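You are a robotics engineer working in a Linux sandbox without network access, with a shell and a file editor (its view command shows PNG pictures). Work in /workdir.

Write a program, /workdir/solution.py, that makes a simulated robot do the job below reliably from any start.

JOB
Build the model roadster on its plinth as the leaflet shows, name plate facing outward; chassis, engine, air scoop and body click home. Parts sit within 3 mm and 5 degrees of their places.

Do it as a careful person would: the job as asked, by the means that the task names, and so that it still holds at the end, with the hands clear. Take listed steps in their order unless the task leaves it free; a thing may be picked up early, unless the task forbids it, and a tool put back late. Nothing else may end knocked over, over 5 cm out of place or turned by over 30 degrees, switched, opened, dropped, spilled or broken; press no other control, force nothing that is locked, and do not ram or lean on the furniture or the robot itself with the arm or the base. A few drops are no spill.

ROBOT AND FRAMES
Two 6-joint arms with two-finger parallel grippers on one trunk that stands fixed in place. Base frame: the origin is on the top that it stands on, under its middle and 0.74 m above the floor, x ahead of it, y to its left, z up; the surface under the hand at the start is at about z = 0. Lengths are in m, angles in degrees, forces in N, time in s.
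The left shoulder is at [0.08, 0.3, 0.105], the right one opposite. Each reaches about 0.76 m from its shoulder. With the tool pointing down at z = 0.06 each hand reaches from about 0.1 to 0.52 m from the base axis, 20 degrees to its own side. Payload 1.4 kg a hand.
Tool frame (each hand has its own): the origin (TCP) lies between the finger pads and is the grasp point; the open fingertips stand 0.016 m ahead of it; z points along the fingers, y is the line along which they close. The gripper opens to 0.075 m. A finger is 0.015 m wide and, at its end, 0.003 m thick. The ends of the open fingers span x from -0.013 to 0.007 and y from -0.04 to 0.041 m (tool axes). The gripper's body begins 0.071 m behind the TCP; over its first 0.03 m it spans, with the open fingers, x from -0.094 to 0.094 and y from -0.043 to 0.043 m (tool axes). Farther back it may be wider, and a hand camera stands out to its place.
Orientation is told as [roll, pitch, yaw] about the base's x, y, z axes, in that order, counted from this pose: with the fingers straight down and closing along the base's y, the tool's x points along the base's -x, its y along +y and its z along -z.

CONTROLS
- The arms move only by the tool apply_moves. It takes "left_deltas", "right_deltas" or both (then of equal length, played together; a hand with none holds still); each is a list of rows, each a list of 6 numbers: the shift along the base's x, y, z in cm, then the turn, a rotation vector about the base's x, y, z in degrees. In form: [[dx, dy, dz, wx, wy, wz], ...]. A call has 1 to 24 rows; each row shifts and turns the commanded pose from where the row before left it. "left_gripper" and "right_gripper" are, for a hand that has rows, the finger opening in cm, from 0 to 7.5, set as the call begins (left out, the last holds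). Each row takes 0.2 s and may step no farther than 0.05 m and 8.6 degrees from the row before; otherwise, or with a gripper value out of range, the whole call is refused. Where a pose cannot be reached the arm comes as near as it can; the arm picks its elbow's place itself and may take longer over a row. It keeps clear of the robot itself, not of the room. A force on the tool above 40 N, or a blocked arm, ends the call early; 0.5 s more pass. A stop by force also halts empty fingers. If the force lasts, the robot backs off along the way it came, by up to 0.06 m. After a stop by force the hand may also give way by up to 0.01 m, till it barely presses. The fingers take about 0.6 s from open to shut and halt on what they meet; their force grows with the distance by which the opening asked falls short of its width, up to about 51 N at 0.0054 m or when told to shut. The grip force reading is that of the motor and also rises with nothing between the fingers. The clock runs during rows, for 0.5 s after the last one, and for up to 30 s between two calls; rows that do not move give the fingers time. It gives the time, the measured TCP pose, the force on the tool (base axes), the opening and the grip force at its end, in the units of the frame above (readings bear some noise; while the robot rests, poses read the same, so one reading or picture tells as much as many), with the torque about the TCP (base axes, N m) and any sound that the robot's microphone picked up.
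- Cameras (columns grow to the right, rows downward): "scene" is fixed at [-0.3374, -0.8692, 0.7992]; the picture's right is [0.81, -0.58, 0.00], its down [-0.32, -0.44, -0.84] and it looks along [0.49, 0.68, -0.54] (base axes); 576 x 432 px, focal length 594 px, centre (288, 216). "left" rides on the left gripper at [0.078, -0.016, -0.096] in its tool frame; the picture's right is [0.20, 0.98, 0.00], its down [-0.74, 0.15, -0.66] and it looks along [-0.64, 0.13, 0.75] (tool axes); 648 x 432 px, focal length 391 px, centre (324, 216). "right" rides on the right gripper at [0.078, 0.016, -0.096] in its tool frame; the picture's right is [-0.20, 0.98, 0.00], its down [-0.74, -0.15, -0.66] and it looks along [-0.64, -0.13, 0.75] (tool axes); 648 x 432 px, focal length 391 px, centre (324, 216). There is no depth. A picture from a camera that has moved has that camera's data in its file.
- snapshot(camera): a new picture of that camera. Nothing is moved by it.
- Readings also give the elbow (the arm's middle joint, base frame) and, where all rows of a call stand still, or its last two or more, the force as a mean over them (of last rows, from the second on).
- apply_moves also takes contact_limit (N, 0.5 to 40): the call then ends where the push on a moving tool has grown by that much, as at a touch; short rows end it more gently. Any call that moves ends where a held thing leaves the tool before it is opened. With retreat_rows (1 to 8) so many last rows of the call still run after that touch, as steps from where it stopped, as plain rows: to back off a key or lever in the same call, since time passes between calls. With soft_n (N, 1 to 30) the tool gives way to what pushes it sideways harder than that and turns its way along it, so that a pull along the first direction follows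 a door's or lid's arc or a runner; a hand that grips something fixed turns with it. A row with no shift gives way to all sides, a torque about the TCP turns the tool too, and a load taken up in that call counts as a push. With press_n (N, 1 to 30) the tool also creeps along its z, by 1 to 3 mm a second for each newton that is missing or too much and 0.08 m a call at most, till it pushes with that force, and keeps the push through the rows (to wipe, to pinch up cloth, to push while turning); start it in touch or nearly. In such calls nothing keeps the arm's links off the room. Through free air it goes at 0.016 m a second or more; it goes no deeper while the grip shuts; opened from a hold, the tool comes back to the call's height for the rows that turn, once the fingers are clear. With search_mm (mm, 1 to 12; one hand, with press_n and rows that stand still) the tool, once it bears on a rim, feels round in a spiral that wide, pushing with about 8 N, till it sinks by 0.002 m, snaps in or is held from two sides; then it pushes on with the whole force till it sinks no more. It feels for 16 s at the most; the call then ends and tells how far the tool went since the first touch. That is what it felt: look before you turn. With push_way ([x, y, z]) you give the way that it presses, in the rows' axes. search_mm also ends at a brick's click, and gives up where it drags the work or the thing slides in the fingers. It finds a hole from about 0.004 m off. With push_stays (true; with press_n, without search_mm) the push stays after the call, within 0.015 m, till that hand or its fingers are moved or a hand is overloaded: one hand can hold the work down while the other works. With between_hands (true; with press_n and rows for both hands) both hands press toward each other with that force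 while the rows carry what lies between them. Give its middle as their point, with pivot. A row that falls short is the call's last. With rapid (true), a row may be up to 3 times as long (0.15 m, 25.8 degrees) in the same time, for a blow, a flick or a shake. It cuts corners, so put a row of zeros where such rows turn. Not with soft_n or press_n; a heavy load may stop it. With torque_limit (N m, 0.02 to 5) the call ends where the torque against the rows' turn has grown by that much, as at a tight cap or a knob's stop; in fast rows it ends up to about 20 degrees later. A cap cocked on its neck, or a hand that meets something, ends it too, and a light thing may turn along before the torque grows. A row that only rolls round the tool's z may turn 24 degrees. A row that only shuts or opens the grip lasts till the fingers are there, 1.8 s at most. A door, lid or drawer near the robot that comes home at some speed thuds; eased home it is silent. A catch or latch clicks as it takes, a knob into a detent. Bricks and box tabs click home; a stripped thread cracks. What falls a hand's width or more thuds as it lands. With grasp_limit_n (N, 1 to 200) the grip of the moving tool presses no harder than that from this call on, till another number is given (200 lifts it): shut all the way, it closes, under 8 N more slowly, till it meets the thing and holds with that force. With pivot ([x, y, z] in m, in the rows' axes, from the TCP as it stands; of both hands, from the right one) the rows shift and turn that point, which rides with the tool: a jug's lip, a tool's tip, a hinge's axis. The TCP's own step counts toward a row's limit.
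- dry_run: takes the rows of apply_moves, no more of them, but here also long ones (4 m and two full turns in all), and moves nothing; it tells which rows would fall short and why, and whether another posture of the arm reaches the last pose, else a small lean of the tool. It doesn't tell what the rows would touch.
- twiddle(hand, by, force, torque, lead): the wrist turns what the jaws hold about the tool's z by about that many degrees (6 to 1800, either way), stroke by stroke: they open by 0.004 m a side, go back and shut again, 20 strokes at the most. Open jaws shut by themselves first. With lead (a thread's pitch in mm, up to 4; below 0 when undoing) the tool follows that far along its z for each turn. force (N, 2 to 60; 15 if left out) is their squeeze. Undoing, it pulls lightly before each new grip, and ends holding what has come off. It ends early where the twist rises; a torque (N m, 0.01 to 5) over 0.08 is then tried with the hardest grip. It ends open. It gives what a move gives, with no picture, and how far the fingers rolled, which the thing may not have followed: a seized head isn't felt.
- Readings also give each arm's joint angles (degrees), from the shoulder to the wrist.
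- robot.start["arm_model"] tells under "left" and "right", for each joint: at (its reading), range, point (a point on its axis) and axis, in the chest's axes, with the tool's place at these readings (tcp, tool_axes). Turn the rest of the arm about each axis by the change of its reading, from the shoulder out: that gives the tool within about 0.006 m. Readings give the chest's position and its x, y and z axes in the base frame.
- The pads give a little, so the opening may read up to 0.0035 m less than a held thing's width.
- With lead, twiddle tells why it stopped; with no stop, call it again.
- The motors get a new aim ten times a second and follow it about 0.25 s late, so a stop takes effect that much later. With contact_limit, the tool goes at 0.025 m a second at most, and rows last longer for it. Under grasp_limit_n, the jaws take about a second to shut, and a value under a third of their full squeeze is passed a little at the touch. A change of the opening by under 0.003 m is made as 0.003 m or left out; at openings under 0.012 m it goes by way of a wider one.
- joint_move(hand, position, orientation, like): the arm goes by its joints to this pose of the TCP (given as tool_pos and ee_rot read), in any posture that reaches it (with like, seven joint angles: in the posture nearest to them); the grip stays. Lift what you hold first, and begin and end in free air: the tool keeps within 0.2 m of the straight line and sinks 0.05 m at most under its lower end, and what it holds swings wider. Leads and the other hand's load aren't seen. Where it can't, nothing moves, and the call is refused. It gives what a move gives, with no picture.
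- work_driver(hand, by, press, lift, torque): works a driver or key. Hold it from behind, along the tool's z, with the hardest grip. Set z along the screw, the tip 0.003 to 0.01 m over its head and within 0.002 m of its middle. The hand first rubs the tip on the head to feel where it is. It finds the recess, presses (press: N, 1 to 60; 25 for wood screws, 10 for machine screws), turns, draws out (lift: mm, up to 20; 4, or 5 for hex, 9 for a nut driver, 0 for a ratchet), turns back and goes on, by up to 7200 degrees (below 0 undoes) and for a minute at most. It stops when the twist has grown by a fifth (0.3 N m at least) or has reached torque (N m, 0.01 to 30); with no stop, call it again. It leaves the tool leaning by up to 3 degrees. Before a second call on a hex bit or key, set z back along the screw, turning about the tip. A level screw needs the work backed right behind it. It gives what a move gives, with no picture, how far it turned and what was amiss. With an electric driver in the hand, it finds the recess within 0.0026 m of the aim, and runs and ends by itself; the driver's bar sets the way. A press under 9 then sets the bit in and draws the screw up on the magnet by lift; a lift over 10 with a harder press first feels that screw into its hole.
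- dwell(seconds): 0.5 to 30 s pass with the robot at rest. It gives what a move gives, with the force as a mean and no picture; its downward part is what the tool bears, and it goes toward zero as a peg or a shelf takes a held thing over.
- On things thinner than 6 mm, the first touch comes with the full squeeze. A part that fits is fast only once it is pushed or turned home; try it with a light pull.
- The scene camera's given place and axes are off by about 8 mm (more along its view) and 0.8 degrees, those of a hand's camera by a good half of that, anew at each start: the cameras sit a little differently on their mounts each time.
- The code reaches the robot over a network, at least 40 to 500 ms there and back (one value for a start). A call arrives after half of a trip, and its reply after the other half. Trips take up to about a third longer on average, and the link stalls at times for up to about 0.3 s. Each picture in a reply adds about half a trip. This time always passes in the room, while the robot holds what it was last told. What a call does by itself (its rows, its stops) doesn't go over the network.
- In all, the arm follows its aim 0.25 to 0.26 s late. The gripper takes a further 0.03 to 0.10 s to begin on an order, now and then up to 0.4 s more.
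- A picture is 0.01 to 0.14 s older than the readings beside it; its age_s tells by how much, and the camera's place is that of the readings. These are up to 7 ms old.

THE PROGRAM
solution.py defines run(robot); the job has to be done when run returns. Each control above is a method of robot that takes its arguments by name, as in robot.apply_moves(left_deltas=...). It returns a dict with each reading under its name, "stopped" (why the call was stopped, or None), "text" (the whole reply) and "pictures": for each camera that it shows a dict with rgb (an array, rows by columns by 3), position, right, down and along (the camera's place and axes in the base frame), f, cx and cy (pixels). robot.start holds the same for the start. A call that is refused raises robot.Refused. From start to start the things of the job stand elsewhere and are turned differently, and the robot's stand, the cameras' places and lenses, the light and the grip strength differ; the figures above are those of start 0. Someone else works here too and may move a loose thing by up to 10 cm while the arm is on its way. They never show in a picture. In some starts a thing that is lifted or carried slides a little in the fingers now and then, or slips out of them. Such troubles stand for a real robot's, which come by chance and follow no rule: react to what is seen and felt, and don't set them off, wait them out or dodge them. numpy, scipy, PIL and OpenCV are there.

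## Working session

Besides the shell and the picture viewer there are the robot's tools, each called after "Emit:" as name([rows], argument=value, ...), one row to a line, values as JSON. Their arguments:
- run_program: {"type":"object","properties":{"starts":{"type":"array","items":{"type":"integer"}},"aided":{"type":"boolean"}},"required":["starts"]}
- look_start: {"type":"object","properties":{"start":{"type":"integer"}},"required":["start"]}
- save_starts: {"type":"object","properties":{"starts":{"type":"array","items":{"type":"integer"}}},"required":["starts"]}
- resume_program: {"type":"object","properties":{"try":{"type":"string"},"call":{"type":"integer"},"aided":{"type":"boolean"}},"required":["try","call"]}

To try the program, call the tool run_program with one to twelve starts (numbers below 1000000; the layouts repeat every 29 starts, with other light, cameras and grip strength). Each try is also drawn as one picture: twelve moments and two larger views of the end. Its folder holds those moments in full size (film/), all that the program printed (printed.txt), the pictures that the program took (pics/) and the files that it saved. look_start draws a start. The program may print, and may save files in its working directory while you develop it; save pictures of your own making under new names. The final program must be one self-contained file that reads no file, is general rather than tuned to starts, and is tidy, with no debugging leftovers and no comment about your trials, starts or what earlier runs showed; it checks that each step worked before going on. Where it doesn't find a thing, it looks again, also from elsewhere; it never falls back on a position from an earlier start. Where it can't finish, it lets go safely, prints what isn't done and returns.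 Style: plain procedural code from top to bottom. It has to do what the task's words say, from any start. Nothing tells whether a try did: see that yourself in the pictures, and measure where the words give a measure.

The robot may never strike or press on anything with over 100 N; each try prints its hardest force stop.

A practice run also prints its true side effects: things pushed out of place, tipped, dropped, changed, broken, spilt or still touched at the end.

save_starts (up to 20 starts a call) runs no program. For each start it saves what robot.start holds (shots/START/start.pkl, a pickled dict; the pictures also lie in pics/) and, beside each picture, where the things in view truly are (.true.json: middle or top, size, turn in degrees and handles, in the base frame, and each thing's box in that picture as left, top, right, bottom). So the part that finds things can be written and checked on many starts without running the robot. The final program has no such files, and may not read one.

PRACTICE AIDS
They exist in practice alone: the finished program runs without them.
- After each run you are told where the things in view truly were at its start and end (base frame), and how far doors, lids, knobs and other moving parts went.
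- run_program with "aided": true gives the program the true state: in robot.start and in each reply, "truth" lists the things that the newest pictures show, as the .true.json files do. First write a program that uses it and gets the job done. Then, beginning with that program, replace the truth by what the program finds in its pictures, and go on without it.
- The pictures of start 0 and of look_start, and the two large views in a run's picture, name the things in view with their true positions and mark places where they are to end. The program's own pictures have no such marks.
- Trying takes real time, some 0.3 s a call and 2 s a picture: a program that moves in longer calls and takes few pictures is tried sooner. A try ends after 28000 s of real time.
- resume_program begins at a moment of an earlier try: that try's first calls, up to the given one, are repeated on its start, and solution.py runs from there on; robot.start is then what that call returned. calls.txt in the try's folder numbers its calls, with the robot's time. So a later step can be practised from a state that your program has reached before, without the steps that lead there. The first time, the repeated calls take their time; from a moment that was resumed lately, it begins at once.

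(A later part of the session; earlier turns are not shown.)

```bash
cd /workdir && ./mk.sh && wc -l src/*.py dev/tail.py && cat src/10_geom.py src/20_parts.py
```

```text
   229 src/10_geom.py
   180 src/20_parts.py
   133 src/30_fit.py
   157 src/40_arm.py
   120 src/45_move.py
   104 src/50_see.py
   140 src/55_colour.py
   313 src/60_find.py
   228 src/70_plan.py
   184 src/80_look.py
   327 src/90_work.py
    64 dev/tail.py
  2179 total
import cv2
import numpy as np
from scipy.linalg import block_diag
from scipy.sparse.csgraph import dijkstra
from scipy.spatial import ConvexHull
from scipy.spatial.distance import cdist
from scipy.spatial.transform import Rotation

MM = 0.001
DEG = np.pi / 180
UP = np.array([0.0, 0.0, 1.0])

# Paints against the table's grey, in logarithms: a run of (red/green, green/blue), its spread, a range of lightness.
PAINTS = {"table": ([(0, 0)], 0.015, (-0.9, 0.4)),
          "wood": ([(0.2, 0.28), (0.26, 0.44)], 0.025, (-0.6, 0.35)),
          "slate": ([(-0.01, -0.07), (-0.012, -0.095)], 0.015, (-1.4, -0.05)),
          "paper": ([(0.048, 0.032)], 0.015, (0, 0.6)),
          "red": ([(0.35, 0.02), (0.75, 0.13), (0.95, 0.27)], 0.05, (-1.8, -0.35)),
          "orange": ([(0.4, 0.15), (0.68, 0.45), (0.85, 0.95)], 0.06, (-1.2, 0.1)),
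          "brown": ([(0.33, 0.2), (0.47, 0.42), (0.56, 0.7)], 0.045, (-1.7, -0.35)),
          "gold": ([(0.3, 0.7), (0.42, 1.1), (0.45, 1.5)], 0.06, (-0.8, 0.5)),
          "teal": ([(-0.15, 0), (-0.6, -0.03), (-1.5, -0.08)], 0.06, (-1.4, 0)),
          "black": ([(0.02, 0), (0.15, 0.12)], 0.05, (-2.7, -1.15)),
          "cream": ([(0.06, 0.09), (0.08, 0.14), (0.16, 0.24)], 0.025, (-0.7, 0.8)),
          "chrome": ([(0.02, 0.015), (0.12, 0.13)], 0.03, (-0.9, 0.9)),
          "grille": ([(0.02, 0), (0.2, 0.3)], 0.07, (-2.2, -0.2)),
          "dark": ([(0, 0), (0.6, 0.3)], 0.3, (-2.8, -1.4)),
          "any": ([(0, 0)], 9, (-3, 1))}


# ---------------------------------------------------------------- poses

def unit(v):
    v = np.asarray(v, float)
    return v / np.maximum(np.linalg.norm(v, axis=-1, keepdims=True), 1e-12)


def turn(vector):
    """Rotation matrix of a rotation vector."""
    return cv2.Rodrigues(np.asarray(vector, float))[0]


def turn_of(R):
    """Rotation vector of a rotation matrix."""
    return cv2.Rodrigues(np.ascontiguousarray(R))[0].ravel()


def spin(axis, angles):
    """Rotation matrices about a coordinate axis."""
    i, j = (axis + 1) % 3, (axis + 2) % 3
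    R = np.zeros(np.shape(angles) + (3, 3))
    R[..., axis, axis] = 1
    R[..., i, i] = R[..., j, j] = np.cos(angles)
    R[..., j, i] = np.sin(angles)
    R[..., i, j] = -R[..., j, i]
    return R


def pose(R=np.eye(3), p=(0, 0, 0)):
    T = np.zeros(np.broadcast_shapes(np.shape(R)[:-2], np.shape(p)[:-1]) + (4, 4))
    T[..., :3, :3], T[..., :3, 3], T[..., 3, 3] = R, p, 1
    return T


def inv(T):
    return np.linalg.inv(T)


def carry(T, points):
    return np.asarray(points) @ T[:3, :3].T + T[:3, 3]


def carry_each(poses, points):
    """Points carried by each of many poses."""
    moved = np.asarray(points) @ poses[..., :3, :3].swapaxes(-1, -2)
    return moved + (poses[..., :3, 3] if np.ndim(points) == 1 else poses[..., None, :3, 3])


def shifted(T, by):
    return pose(T[..., :3, :3], T[..., :3, 3] + by)


def nudged(T, step):
    """T shifted by step[:3] and turned about its own origin by step[3:], both in the outer frame's axes."""
    return pose(turn(step[3:]) @ T[:3, :3], T[:3, 3] + step[:3])


def between(A, B):
    """The step that nudges A into B."""
    return np.r_[B[:3, 3] - A[:3, 3], turn_of(B[:3, :3] @ A[:3, :3].T)]


def apart(A, B):
    """Distance and angle between two poses."""
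    step = between(A, B)
    return np.linalg.norm(step[:3]), np.linalg.norm(step[3:])


def heading(T):
    return np.arctan2(T[1, 0], T[0, 0])


# ---------------------------------------------------------------- shapes (sizes in mm)

def block(x, y, z, chamfer=0.0):
    """Corners of a box, its top edges chamfered."""
    c = chamfer
    corners = [(a, b, h) for a in x for b in y for h in (z[0], z[1] - c)]
    if c:
        corners += [(a, b, z[1]) for a in (x[0] + c, x[1] - c) for b in (y[0] + c, y[1] - c)]
    return np.array(corners, float)


def rounded(corners, radius):
    """A convex shape grown by a radius all round."""
    ways = unit([(a, b, c) for a in (-1, 0, 1) for b in (-1, 0, 1) for c in (-1, 0, 1) if a or b or c])
    return (np.asarray(corners, float)[:, None] + radius * ways).reshape(-1, 3)


def cushion(x, y, z, radius):
    """A box with all its edges rounded."""
    return rounded(block(*[(a + radius, b - radius) for a, b in (x, y, z)]), radius)


def lathe(profile, axis, at=(0, 0, 0), sides=16):
    """A turned shape; the profile lists (place along the axis, radius)."""
    a = (np.arange(sides) + 0.5) * 2 * np.pi / sides
    grow = 2 / (1 + np.cos(np.pi / sides))
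    rings = [np.c_[np.full(sides, h), grow * r * np.cos(a), grow * r * np.sin(a)] for h, r in profile]
    return np.roll(np.vstack(rings), axis, axis=1) + at


def both(half):
    return (-half, half)


def around(middle, half):
    return (middle - half, middle + half)


def facets(points):
    """Planes of a convex hull, and its edges as (corner, corner, plane, plane)."""
    hull = ConvexHull(points)
    scaled = hull.equations * [1, 1, 1, 50]
    same = (np.abs(scaled[:, None] - scaled).max(2) < 1e-4).argmax(1)
    kept, index = np.unique(same, return_inverse=True)
    edges = [(*np.delete(hull.simplices[i], k), index[i], index[j])
             for i, others in enumerate(hull.neighbors) for k, j in enumerate(others) if index[i] < index[j]]
    return hull.equations[kept], np.array(edges), hull


def depth_in(model, points):
    """How far each point lies outside each piece (negative inside)."""
    return np.maximum.reduceat(points @ model["planes"][:, :3].T + model["planes"][:, 3], model["first"], axis=1)


def build(pieces, spacing=1.0):
    """Model of convex pieces, each (corners, paint, kind); kind is sharp, smooth, hole or mark.

    It holds the pieces' planes, points along their edges and painted spots on their faces.
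    """
    rng = np.random.default_rng(0)
    planes, first, lines, spots = [], [], [], []
    for k, (corners, paint, kind) in enumerate(pieces):
        corners = corners * MM
        eq, edges, hull = facets(corners)
        first.append(sum(map(len, planes)))
        planes.append(eq)
        for a, b, f, g in edges:
            way = corners[b] - corners[a]
            share = np.linalg.norm(way) / (spacing * MM)
            count = max(1, round(share))
            crease = kind != "smooth" and eq[f, :3] @ eq[g, :3] < 0.8
            for t in (np.arange(count) + 0.5) / count:
                lines.append([*(corners[a] + t * way), *unit(way), *eq[f, :3], *eq[g, :3], crease, share / count, k])
        corner = corners[hull.simplices]
        area = np.linalg.norm(np.cross(corner[:, 1] - corner[:, 0], corner[:, 2] - corner[:, 0]), axis=1) / 2
        count = int(area.sum() / (1.6 * spacing * MM) ** 2) + 1
        face = np.searchsorted(np.cumsum(area) / area.sum(), (np.arange(count) + 0.5) / count)
        where = np.einsum("ij,ijk->ik", rng.dirichlet([1, 1, 1], count), corner[face])
        spots.append(np.c_[where, hull.equations[face, :3] * (-1 if kind == "hole" else 1), np.full(count, k)])
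    lines, spots = np.array(lines), np.vstack(spots)
    hole = np.array([kind == "hole" for _, _, kind in pieces])
    model = {"planes": np.vstack(planes).astype(np.float32), "first": np.array(first), "hole": hole,
             "paints": np.array([list(PAINTS).index(paint) for _, paint, _ in pieces]),
             "solids": [corners * MM for corners, _, kind in pieces if kind != "hole"]}

    def exposed(points, piece, slack):
        depth = depth_in(model, points)
        depth[np.arange(len(points)), piece] = 1
        solid, void = depth[:, ~hole].min(1), depth[:, hole].min(1, initial=1)
        return np.where(hole[piece], solid < 0.3 * MM, solid > slack) & (void > slack)

    piece = lines[:, 14].astype(int)
    seamless = np.array([kind == "smooth" for _, _, kind in pieces])[piece]
    lines = lines[exposed(lines[:, :3], piece, np.where(seamless, 0.05 * MM, -0.05 * MM))]
    spots = rng.permutation(spots[exposed(spots[:, :3], spots[:, 6].astype(int), 0.02 * MM)])
    corners = np.vstack(model["solids"])
    middle = (corners.min(0) + corners.max(0)) / 2
    model.update(edge=lines[:, :3], way=lines[:, 3:6], left=lines[:, 6:9], right=lines[:, 9:12],
                 crease=lines[:, 12] > 0, length=lines[:, 13] * spacing * MM, piece=lines[:, 14].astype(int),
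                 spot=spots[:, :3], normal=spots[:, 3:6], paint=model["paints"][spots[:, 6].astype(int)],
                 corners=corners[ConvexHull(corners).vertices], middle=middle, half=np.ptp(corners, axis=0) / 2,
                 radius=np.linalg.norm(corners - middle, axis=1).max())
    return model


def hidden_by(model, T, points, eye):
    """Which points the model at pose T hides from the eye."""
    back = inv(T)
    points, eye = carry(back, points), carry(back, eye)
    way = unit(eye - points)
    near = np.linalg.norm(np.cross(model["middle"] - points, way), axis=1) < model["radius"]
    hidden = np.zeros(len(points), bool)
    if not near.any():
        return hidden
    planes, first, hole = model["planes"], model["first"], model["hole"]
    grown = np.repeat(np.where(hole, 0.15 * MM, -0.12 * MM), np.diff(np.r_[first, len(planes)]))
    height = points[near].astype(np.float32) @ planes[:, :3].T + (planes[:, 3] - grown).astype(np.float32)
    slope = way[near].astype(np.float32) @ planes[:, :3].T
    slope[np.abs(slope) < 1e-7] = 1e-7
    t = -height / slope
    enter = np.maximum(np.maximum.reduceat(np.where(slope < 0, t, -1), first, axis=1), 0)
    leave = np.minimum.reduceat(np.where(slope > 0, t, 9), first, axis=1)
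    blocked = (leave > enter)[:, ~hole]
    for k in np.flatnonzero(hole):
        blocked &= ~((enter[:, [k]] <= enter[:, ~hole]) & (leave[:, [k]] >= leave[:, ~hole]))
    hidden[near] = blocked.any(1)
    return hidden


# ---------------------------------------------------------------- the kit (x forward, z up, origin under the socket)

LEAN = 27 * DEG


def plinth_shape():
    pieces = [(block(both(114.3), (-74.3, 59.3), (0, 14)), "slate", "sharp"),
              (block(both(30), both(18.7), (14, 38), 2), "slate", "sharp"),
              (block(both(31.9), around(-66, 5.85), (14, 22)), "slate", "sharp"),
              (block(both(27.3), around(-66, 2.2), (14, 22)), "any", "hole")]
    return pieces + [(block(around(x, 1.65), around(y, 8.2), (14, 16.3)), "slate", "sharp")
                     for x in (-70.9, -45.3, 54.3, 77.9) for y in both(38.5)]


def axle_shape(radius, width):
    pieces = [(lathe([(-32, 3), (32, 3)], 1, sides=12), "chrome", "smooth")]
    for s in (-1, 1):
        tyre = [(32, radius - 1.5), (33.5, radius), (30.5 + width, radius), (32 + width, radius - 1.5)]
        hub = [(31.9, 0.625 * radius), (32.1 + width, 0.625 * radius)]
        pieces += [(lathe([(s * y, r) for y, r in tyre], 1, sides=24), "black", "smooth"),
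                   (lathe([(s * y, r) for y, r in hub], 1, sides=20), "any", "sharp")]
    return pieces


def chassis_shape():
    boxes = [block(both(87.8), both(24.9), (9.6, 13.9)), block((-49.7, -6.3), both(23.75), (13.9, 19), 1.5),
             block(around(46, 9), both(5), (13.9, 21), 1.2), block(around(77.1, 2.05), both(8.9), (13.9, 21.8), 1.2)]
    for s in (-1, 1):
        boxes += [block(x, around(22 * s, 2.9), (0, 9.6)) for x in ((-87.8, -66.6), (-57.4, 57.4), (66.6, 87.8))]
        boxes += [block(around(-30, 5), around(11.5 * s, 3.5), (19, 25), 1.2)]
    return [(box, "red", "sharp") for box in boxes]


def engine_shape():
    pieces = [(block(both(15.85), both(12), (0, 16.8)), "orange", "sharp"),
              (block(both(6), both(3), (16.8, 22), 0.9), "orange", "sharp"),
              (lathe([(15.85, 5.1), (19.1, 5.1)], 0, (0, 0, 8.65), 12), "chrome", "sharp")]
    for s in (-1, 1):
        cover = block(both(13.7), both(2.7), both(1.75)) @ spin(0, -34 * s * DEG).T + (0, 13.6 * s, 14.25)
        pieces += [(cover, "chrome", "sharp"), (lathe([(-15.5, 1.4), (8.5, 1.4)], 0, (0, 16.7 * s, 3.3), 8), "any", "smooth")]
    return pieces


def radiator_shape():
    lamps = [lathe([(-0.7, 2.2), (4, 4.6), (5.6, 4.6)], 0, (0, y, 13.9), 12) for y in both(19.4)]
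    return [(cushion(both(5.35), both(15), (0, 30), 2.7), "teal", "smooth"),
            (block((4.85, 6), both(11.25), (2.7, 27.3)), "grille", "sharp"),
            (block(both(2.4), both(9.2), (0, 8)), "any", "hole")] + [(lamp, "any", "smooth") for lamp in lamps]


def scoop_shape():
    dots = [lathe([(10.4, 2.45), (11.25, 2.45)], 0, (0, y, 10.5), 12) for y in both(3.1)]
    return [(cushion(both(10.9), both(6.9), (0, 15), 1.8), "chrome", "smooth"),
            (block(both(10.39), both(6.39), (0.51, 14.49)), "chrome", "sharp"),
            (block(both(6.3), both(3.3), (0, 5.5)), "any", "hole")] + [(dot, "red", "sharp") for dot in dots]


def seat_shape():
    return [(cushion((-10.3, 10.2), both(10), (0, 9.9), 2.4), "brown", "smooth"),
            (cushion((-16.7, -9.7), both(9.8), (0, 32), 2.4), "brown", "smooth")]


def body_shape():
    sections = ((-61.2, 23.2, 13.3), (-58.2, 26, 19.4), (-51.4, 28.8, 26), (24.3, 28.8, 26), (36.5, 27.2, 26), (50.3, 21, 26))
    shoulder = [(5 * np.cos(a) - 5, 5 * np.sin(a) - 5) for a in np.radians([0, 30, 60, 90])]
    shell = [(x, s * (y + dy), h) for x, y, z in sections for s in (-1, 1)
             for dy, h in [(0, 0)] + [(dy, z + dz) for dy, dz in shoulder]]
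    return [(np.array(shell, float), "teal", "smooth"), (block(both(22.1), both(24.1), (0, 26)), "any", "hole"),
            (block(around(29.6, 2.2), both(15.3), (17, 26)), "any", "hole"),
            (lathe([(26, 2.9), (33.2, 2.9), (34.2, 1.9)], 2, (-39.3, 0, 0), 12), "any", "sharp")]


def spare_shape():
    return [(lathe([(0, 13.5), (1.2, 15), (6.8, 15), (8, 13.5)], 2, sides=24), "black", "smooth"),
            (lathe([(-0.1, 9.4), (8.1, 9.4)], 2, sides=20), "cream", "sharp"),
            (lathe([(-0.15, 3.1), (8.15, 3.1)], 2, sides=12), "any", "hole")]


def windscreen_shape():
    return [(block(both(1.9), both(24), (10, 28)), "chrome", "sharp"), (block(both(1.9), both(22.4), (11.6, 26.4)), "any", "hole"),
            (block(both(1.9), both(15), (0, 10)), "chrome", "sharp")]


def plate_shape():
    return [(block(both(27), both(2), (0.6, 26)), "gold", "sharp")]


def chassis_board_shape():
    rails = [block(around(x, half), around(5 + s * gap, 1.5), (6, 8.5))
             for x, half, gap in ((-64, 41, 12), (60, 47, 13)) for s in (-1, 1)]
    return [(box, "wood", "sharp") for box in [block(both(120), both(110), (0, 6))] + rails]


def coach_board_shape():
    rails = [block(around(x, half), around(78.3 + s * 4.6, 1.9), (6, 13)) for x, half in ((-55.3, 17), (50, 20)) for s in (-1, 1)]
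    stand = lathe([(6, 4), (10.3, 4)], 2, (65, 5, 0), 8)
    return [(box, "wood", "sharp") for box in [block(both(110), both(110), (0, 6))] + rails] + [(stand, "wood", "smooth")]


def leaflet_shape():
    sheet = block((0, 1), both(210), (0, 297)) @ spin(1, LEAN).T
    return [(np.vstack([sheet, block((192, 193), both(210), (0, 1))]), "paper", "sharp")]


# Sections of a finger from its tip back: z, x of the near and the far edge, and the thickness at each.
FINGER = ((16, 5.3, -3.8, 2.8, 2.9), (14, 6.3, -6, 3.4, 2.1), (6, 7, -14.6, 4.5, 2.7), (-6, 6.8, -25, 6.7, 4.7),
          (-14, 7.2, -32, 8.5, 6.8), (-24, 7.1, -42, 13, 10.2), (-34, 7.1, -53.7, 17.1, 13.7),
          (-44, 7.3, -72.7, 21.2, 16.6), (-52, 6.5, -93, 25.1, 18.9), (-70, 6.5, -93, 25.1, 18.9))


def finger_shape(s):
    rings = [np.array([(near, 0.035 * (16 - z), z), (far, 0.035 * (16 - z), z), (near, a, z), (far, b, z)]) * (1, s, 1)
             for z, near, far, a, b in FINGER]
    return [(np.vstack(pair), "black", "smooth") for pair in zip(rings, rings[1:])]


def resting_ways(model):
    """Turns that lay the model on each of the faces it can rest on, the upright one first."""
    planes = facets(model["corners"])[0]
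    reach = model["corners"] - model["weight"]
    ways = [np.eye(3)]
    for normal in planes[:, :3]:
        R = Rotation.align_vectors([-UP], [normal])[0].as_matrix()
        tipped = spin(2, np.arange(12) * 30 * DEG) @ (np.sin(11 * DEG), 0, -np.cos(11 * DEG)) @ R
        steady = (reach @ tipped.T).max(0).min() > (reach @ normal).max()
        if steady and all((model["alike"][:, :3, :3] @ normal @ -way[2]).max() < 0.95 for way in ways):
            ways.append(R)
    return np.array(ways)


def kit_item(shape, spacing=1.0, half_turns=(), round_axis=None):
    """Model of a thing. It looks the same after half a turn about the given axes, and after any about its round axis."""
    model = build(shape, spacing)
    turns = np.array([np.eye(3)] + [spin(axis, np.pi) for axis in half_turns])
    if round_axis is not None:
        turns = (turns[:, None] @ spin(round_axis, np.arange(24) * 15 * DEG)).reshape(-1, 3, 3)
    model["alike"] = pose(turns, model["middle"] - turns @ model["middle"])
    model["round"], model["weight"] = round_axis, model["spot"].mean(0)
    model["feet"] = np.vstack([model["corners"][:: 1 + len(model["corners"]) // 100], model["spot"][:120]])
    model["rests"] = resting_ways(model)
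    return model


KIT = {"plinth": kit_item(plinth_shape(), 2), "leaflet": kit_item(leaflet_shape(), 5),
       "chassis board": kit_item(chassis_board_shape(), 3), "coach board": kit_item(coach_board_shape(), 3),
       "chassis": kit_item(chassis_shape(), 1.3), "body": kit_item(body_shape(), 1.2),
       "rear axle": kit_item(axle_shape(19, 14), 1, [2], 1), "front axle": kit_item(axle_shape(16, 8), 1, [2], 1),
       "engine": kit_item(engine_shape(), 0.8), "radiator": kit_item(radiator_shape(), 0.8),
       "name plate": kit_item(plate_shape()), "spare wheel": kit_item(spare_shape(), 0.8, [0], 2),
       "seat": kit_item(seat_shape(), 0.8), "windscreen": kit_item(windscreen_shape(), 1, [2]),
       "air scoop": kit_item(scoop_shape(), 0.6)}
FINGERS = {s: build(finger_shape(s), 1.5) for s in (-1, 1)}
PALM = build([(block((-94, 12), both(43), (-170, -71)), "black", "sharp")], 10)
FLOORS = ("chassis board", "coach board", "plinth")
RACKS = {"windscreen": pose(spin(2, -90 * DEG), np.array([-55.5, 78.3, 6]) * MM),
         "name plate": pose(p=np.array([49.7, 78.3, 6]) * MM), "spare wheel": pose(p=np.array([65, 5, 10.5]) * MM)}

# Where the fingers take each part: the point between them, the axis along which they close, the width there,
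# how far their tips reach beyond that point, and a cost.
GRIPS = {"rear axle": [((0, 0, 0), 0, 6, 6, 0)], "front axle": [((0, 0, 0), 0, 6, 6, 0)],
         "chassis": [((0, 0, 8), 1, 49.8, 5, 0), ((0, 0, 10), 1, 49.8, 3.5, 1), ((22, 0, 8), 1, 49.8, 5, 1.5), ((-22, 0, 9), 1, 49.8, 5, 1.5)],
         "engine": [((0, 0, 12), 1, 35.6, 5.5, 0), ((1.6, 0, 10), 0, 35, 4, 0.5)],
         "radiator": [((0.3, 0, 21), 0, 11.4, 6, 0), ((0, 0, 24.5), 1, 30, 3.5, 0.7), ((0, 0, 15), 2, 30, 3, 2)],
         "air scoop": [((0, 0, 9), 1, 13.8, 3.7, 0), ((0.2, 0, 9), 0, 22.2, 3.7, 0.5), ((0, 0, 7.5), 2, 15, 4, 1)],
         "seat": [((-13.2, 0, 22), 0, 7, 6, 0), ((-13.2, 0, 24), 1, 19.6, 5, 1), ((-13.2, 0, 27), 1, 19.6, 2, 1.5),
                  ((0, 0, 6), 1, 20, 3.5, 0.7), ((3, 0, 5), 2, 9.9, 4, 1)],
         "body": [((-4, 0, 14), 1, 57.6, 6, 0), ((8, 0, 15), 1, 57.6, 5, 0.7)],
         "spare wheel": [((0, 0, 5.5), 1, 30, 3, 0), ((0, 0, 6), 1, 30, 1.5, 1.5)],
         "windscreen": [((0, 0, 21), 0, 3.8, 6, 0), ((0, 0, 21), 1, 48, 4, 1.5), ((0, 0, 26), 1, 48, 0, 3)],
         "name plate": [((0, 0, 18), 1, 4, 6, 0), ((0, 0, 18), 0, 54, 4, 1.5), ((0, 0, 23), 0, 54, 0, 3)]}

# The leaflet's steps: the part, what it goes on, its place on the plinth, the depth of its socket, and whether it clicks.
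STEPS = (("rear axle", "plinth", (-58, 0, 33), 3, False), ("front axle", "plinth", (66, 0, 30), 3, False),
         ("chassis", "plinth", (4, 0, 28.4), 10, True), ("engine", "chassis", (50, 0, 42.3), 7, True),
         ("radiator", "chassis", (81.1, 0, 42.3), 7.5, False), ("air scoop", "engine", (50, 0, 59.1), 5, True),
         ("seat", "chassis", (-26, 11.5, 47.4), 6, False), ("seat", "chassis", (-26, -11.5, 47.4), 6, False),
         ("body", "chassis", (-24, 0, 42.3), 5, True), ("spare wheel", "body", (-63.3, 0, 68.3), 7, False),
         ("windscreen", "body", (5.6, 0, 59.3), 8.5, False), ("name plate", "plinth", (0, -66, 13.4), 8.5, False))
```

```bash
cd /workdir && cat src/70_plan.py
```

```text
# ---------------------------------------------------------------- room and routes

PARK = (45, -15, 20, -25, 0, 0)
STAND_OFF = 0.04


def gaps(things, points, most):
    """How far points are at least from the table and these things, up to a most."""
    flat = points.reshape(-1, 3)
    gap = np.minimum(flat[:, 2], most)
    for model, T in nearby(things, flat.mean(0), np.linalg.norm(np.ptp(flat, axis=0)) + most):
        local = (flat - T[:3, 3]) @ T[:3, :3]
        near = np.flatnonzero((np.abs(local - model["middle"]) - model["half"]).max(1) < gap)
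        for some in np.array_split(near, 1 + len(near) // 5000) if len(near) else ():
            gap[some] = np.minimum(gap[some], depth_in(model, np.float32(local[some]))[:, ~model["hole"]].min(1))
    return gap.reshape(points.shape[:-1])


def other_arm(world, arm):
    return next(other for other in world["arms"] if other is not arm)


def room(world, arm, angles, opening, things, now=False):
    """For each row of joint angles the least gap between the arm and all else.

    That is as things are now, or else with an empty hand and the other arm parked.
    """
    points = finger_points(opening)
    if now and arm["load"]:
        points = np.vstack([points, carry(arm["held"], arm["load"]["model"]["feet"])])
    middles, radii = whole_arm(arm, angles, opening)
    other = other_arm(world, arm)
    theirs, their_radii = whole_arm(other, other["angles"] if now else mirrored(other, PARK), other["opening"])
    spare = [gaps(things, carry_each(tool_at(arm, angles), points), 0.02), gaps(things, middles[:, :21], 0.07) - radii[:21] - 0.002,
             (cdist(middles.reshape(-1, 3), theirs) - their_radii).min(1).reshape(len(angles), -1) - radii - 0.025]
    return np.min([gap.min(1) for gap in spare] + [own_room(arm, angles, opening)], 0)


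def route(world, arm, goal, opening):
    """Joint angles that lead freely from where the arm is to a goal, or None."""
    things, begin = bodies(world["things"], [arm["load"]]), arm["angles"]
    ends = room(world, arm, np.array([begin, goal]), opening, things, True)

    def raised(angles, by):
        return (angles + np.radians([0, -by, 0.2 * by, 0.4 * by, 0, 0])).clip(LOWEST + 2 * DEG, HIGHEST - 2 * DEG)

    def lifted(angles, by):
        return angles_for(arm, shifted(tool_at(arm, angles), by * UP))

    def tucked(angles, lean):
        return np.r_[angles[0], np.radians([lean, 5 - lean, -25, 0]), angles[5]]

    def free(a, b):
        count = int(np.abs((b - a) * (0.5, 0.5, 0.4, 0.25, 0.2, 0.1)).sum() / 0.008) + 2
        stops = np.linspace(a, b, count)
        places = tool_at(arm, stops)[:, :3, 3]
        needed = np.min([gap - 0.002 + 0.15 * np.linalg.norm(places - tool_at(arm, end)[:3, 3], axis=1)
                         for gap, end in zip(ends, (begin, goal))], 0).clip(None, 0.016)
        return all((room(world, arm, stops[k::4], opening, things, True) > needed[k::4]).all() for k in range(min(4, count)))

    stops = [begin, goal] + [f(end, by) for end in (begin, goal) for f, amounts in
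                             ((lifted, (0.04, 0.09)), (raised, (10, 25)), (tucked, (-15, -40))) for by in amounts]
    stops = np.array([stop for k, stop in enumerate(stops) if k < 2 or leeway(stop) > 1])
    lengths = cdist(*[stops * (1, 1, 1, 0.6, 0.5, 0.3)] * 2) + 0.15
    tested = set()
    while True:
        before = dijkstra(lengths, indices=0, return_predecessors=True)[1]
        if before[1] < 0:
            return None
        chain = [1]
        while chain[0]:
            chain.insert(0, before[chain[0]])
        for leg in zip(chain, chain[1:]):
            if leg not in tested and not free(*stops[list(leg)]):
                lengths[leg] = np.inf
                break
            tested.add(leg)
        else:
            return stops[chain]


def travel(world, arm, goal, opening=None):
    """Go to joint angles by a free route. Tells whether the arm got there."""
    if leeway(goal) < 0:
        return False
    way = route(world, arm, goal, arm["opening"] if opening is None else opening)
    if way is not None and drive(arm, [stop + arm["bias"] for stop in way[1:] for _ in range(2)], opening):
        learn_bias(arm, way[-2])
        return True
    if not arm["load"] or holding(arm):
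        arm["barred"].append(goal)
    return False


def park(world, arm):
    goal = mirrored(arm, PARK)
    return np.abs(arm["angles"] - goal).max() < 3 * DEG or travel(world, arm, goal)


def backed(tool, by):
    return tool @ pose(p=(0, 0, -by))


def posture_costs(arm, angles):
    """What speaks against these joint angles: limits nearby, and postures that the arm was barred from."""
    spare = leeway(angles)
    costs = np.where(spare > 3, ((14 - spare).clip(0) / 6) ** 2, np.inf)
    for barred in arm["barred"]:
        costs = costs + 4 * (np.abs(np.nan_to_num(angles) - barred).max(-1) < 12 * DEG)
    return costs


# ---------------------------------------------------------------- choosing grasps

def grasps_of(kind):
    """All tool poses, in the part's frame, that grip it cleanly, with their widths, bites and costs."""
    model, grasps = KIT[kind], []
    if "grasps" not in model:
        for point, axis, width, bite, cost in GRIPS[kind]:
            for flip in (1, -1)[: 2 if model["round"] != 2 else 1]:
                y = flip * np.eye(3)[axis]
                for z in spin(axis, np.arange(48) * 7.5 * DEG)[:, :, (axis + 1) % 3]:
                    tool = pose(np.c_[np.cross(y, z), y, z], np.multiply(point, MM)) @ pose(p=(0, 0, (bite - 16) * MM))
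                    fingers = np.vstack([carry(backed(tool, by), finger_points((width + 2) * MM)) for by in (0, 0.008, 0.016)])
                    if depth_in(model, fingers)[:, ~model["hole"]].min() > 0.3 * MM:
                        grasps += [(S @ tool, width * MM, bite * MM, cost) for S in model["alike"][: 1 if model["round"] is None else 24]]
        model["grasps"] = tuple(map(np.array, zip(*grasps)))
    return model["grasps"]


def reach_costs(arm, tools):
    """What speaks against tool poses, as far as that is told without regard to other things."""
    costs = np.full(tools.shape[:-2], np.inf, np.float32)
    hull = np.array([(-0.094, 0, -0.052), (-0.096, 0, -0.085), (0.1, 0, -0.1), (0.006, 0, 0.016), (-0.004, 0, 0.016)])
    lowest = (tools[..., 2, :3] @ hull.T).min(-1) + tools[..., 2, 3]
    index = np.nonzero((tools[..., 2, 2] < -0.42) & (lowest > 0.5 * MM))
    tools = tools[index]
    tilt, glance = np.arccos(-tools[:, 2, 2].clip(-1, 1)), np.arccos((tools[:, 2, :3] @ (0.6, 0, -0.8)).clip(-1, 1))
    costs[index] = (tilt / (32 * DEG)) ** 2 + (glance / (70 * DEG)) ** 4 + posture_costs(arm, angles_for(arm, tools))
    return costs


def stance(world, arm, thing, T, grasp, width, built):
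    """Cost of taking or leaving a part at pose T by this grasp, and how wide the fingers open for it."""
    tool = T @ grasp
    things = bodies(world["things"], [thing])
    coming = angles_for(arm, np.array([backed(tool, by) for by in np.linspace(0, STAND_OFF, 5)]))
    rising = angles_for(arm, shifted(tool, np.linspace(0, 0.045 if built else 0.03, 4)[:, None] * UP))
    cost = posture_costs(arm, np.vstack([coming, rising])).max() / 2
    if not np.isfinite(cost):
        return np.inf, 0
    cost += (max(0.025 - own_room(arm, coming, 0.075).min(), 0) / 0.012) ** 2
    lifting = room(world, arm, rising, width, things).min()
    options = []
    for slack, worry in ((0.003, 0), (0.005, 0)) if built else ((0.01, 0), (0.007, 0.3), (0.0045, 1.2)):
        opening = min(max(width + 2 * slack, 0.014), 0.075)
        gap = min(lifting, room(world, arm, coming, opening, things).min())
        options.append((worry + (max(0.004 - gap, 0) / 0.002) ** 2 if gap > 0.6 * MM else np.inf, -opening))
    return cost + min(options)[0], -min(options)[1]


def lay_bys(world, thing):
    """Poses in which the part could be put down for another grasp."""
    model, others = thing["model"], [other for other in world["things"] if other is not thing]
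    heights, clutter = relief(others), relief(others, True)
    clutter[:, :240], clutter[:, 960:] = [np.where(part > 0, part, 1) for part in (clutter[:, :240], clutter[:, 960:])]
    rough = cv2.morphologyEx(clutter, cv2.MORPH_GRADIENT, np.ones((17, 17), np.uint8)) + (clutter > 0.008)
    rests = model["rests"][1:] if thing["kind"] in ("windscreen", "name plate") else model["rests"]
    rests = np.array([R for k, R in enumerate(rests) if k == 0 or R[2] @ thing["pose"][2, :3] > 0.9 or np.abs(R[2]).max() > 0.99])
    count = 8000
    turns = spin(2, CHANCE.uniform(0, 2 * np.pi, count)) @ rests[CHANCE.integers(-len(rests), len(rests), count).clip(0)]
    places = CHANCE.uniform((0.15, -0.38, 0), (0.46, 0.38, 0), (count, 3))
    poses = pose(turns, places - turns @ model["middle"])
    level = np.concatenate([height_at(rough, carry_each(some, model["feet"])).max(1) < MM for some in np.split(poses, 8)])
    poses = lowered(model, poses[level][:700], heights)[0]
    racks = [other["pose"] @ RACKS[thing["kind"]] @ pose(spin(2, a)) for other in others for a in (0, np.pi)
             if other["kind"] == "coach board" and thing["kind"] in ("windscreen", "name plate")]
    return np.concatenate([poses, np.reshape(racks, (-1, 4, 4))])


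def plan(world, thing, goal):
    """The next carry of a part: straight to its goal, or to a lay-by from which it can get there. None if there is no way."""
    arms, model = world["arms"], thing["model"]
    grasps, widths, bites, dislikes = grasps_of(thing["kind"])
    states = np.concatenate([[thing["pose"]], goal @ model["alike"]])
    goals = len(states)

    def costs_at(poses):
        return np.array([[reach_costs(arm, T @ grasps) for arm in arms] for T in poses]) + np.float32(dislikes / 2)

    costs, openings, regrasp = costs_at(states), {}, 5.0
    while True:
        onward, target = costs[1:goals].min(0), costs[1:goals].argmin(0) + 1
        legs = [(onward, target, None)]
        for _ in range(3 if len(states) > goals else 0):
            through = (costs[goals:] + onward).reshape(len(states) - goals, -1)
            ways = costs[goals:] + (through.min(1) + regrasp)[:, None, None]
            better = ways.min(0) < onward
            onward, target = np.where(better, ways.min(0), onward), np.where(better, ways.argmin(0) + goals, target)
            legs.append((onward, target, through.argmin(1)))
        total = costs[0] + onward
        if len(states) == goals and total.min() > costs[0].min() + costs[1:].min() + regrasp + 1.5:
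            states = np.concatenate([states, lay_bys(world, thing)])
            if len(states) > goals:
                costs = np.concatenate([costs, costs_at(states[goals:])])
                continue
        if not np.isfinite(total.min()):
            return None
        stances, state, (a, g) = [], 0, np.unravel_index(total.argmin(), total.shape)
        for _, target, taken in legs[::-1]:
            stances += [(state, a, g), (target[a, g], a, g)]
            state = target[a, g]
            if state < goals:
                break
            a, g = np.unravel_index(taken[state - goals], total.shape)
        fresh = [key for key in stances if key not in openings]
        if not fresh:
            (_, a, g), (state, _, _) = stances[:2]
            return {"arm": arms[a], "grasp": grasps[g], "width": widths[g], "bite": bites[g], "final": state < goals,
                    "origin": states[0], "target": states[state], "wide": openings[stances[0]], "loose": openings[stances[1]], "cost": total.min()}
        for state, a, g in fresh:
            near = np.flatnonzero(np.isfinite(costs[state, a]))
            for h in near[np.argsort(np.abs(grasps[near] - grasps[g]).sum((1, 2)))[:6]]:
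                if (state, a, h) not in openings:
                    extra, openings[state, a, h] = stance(world, arms[a], thing, states[state], grasps[h], widths[h], 0 < state < goals)
                    costs[state, a, h] += extra
```

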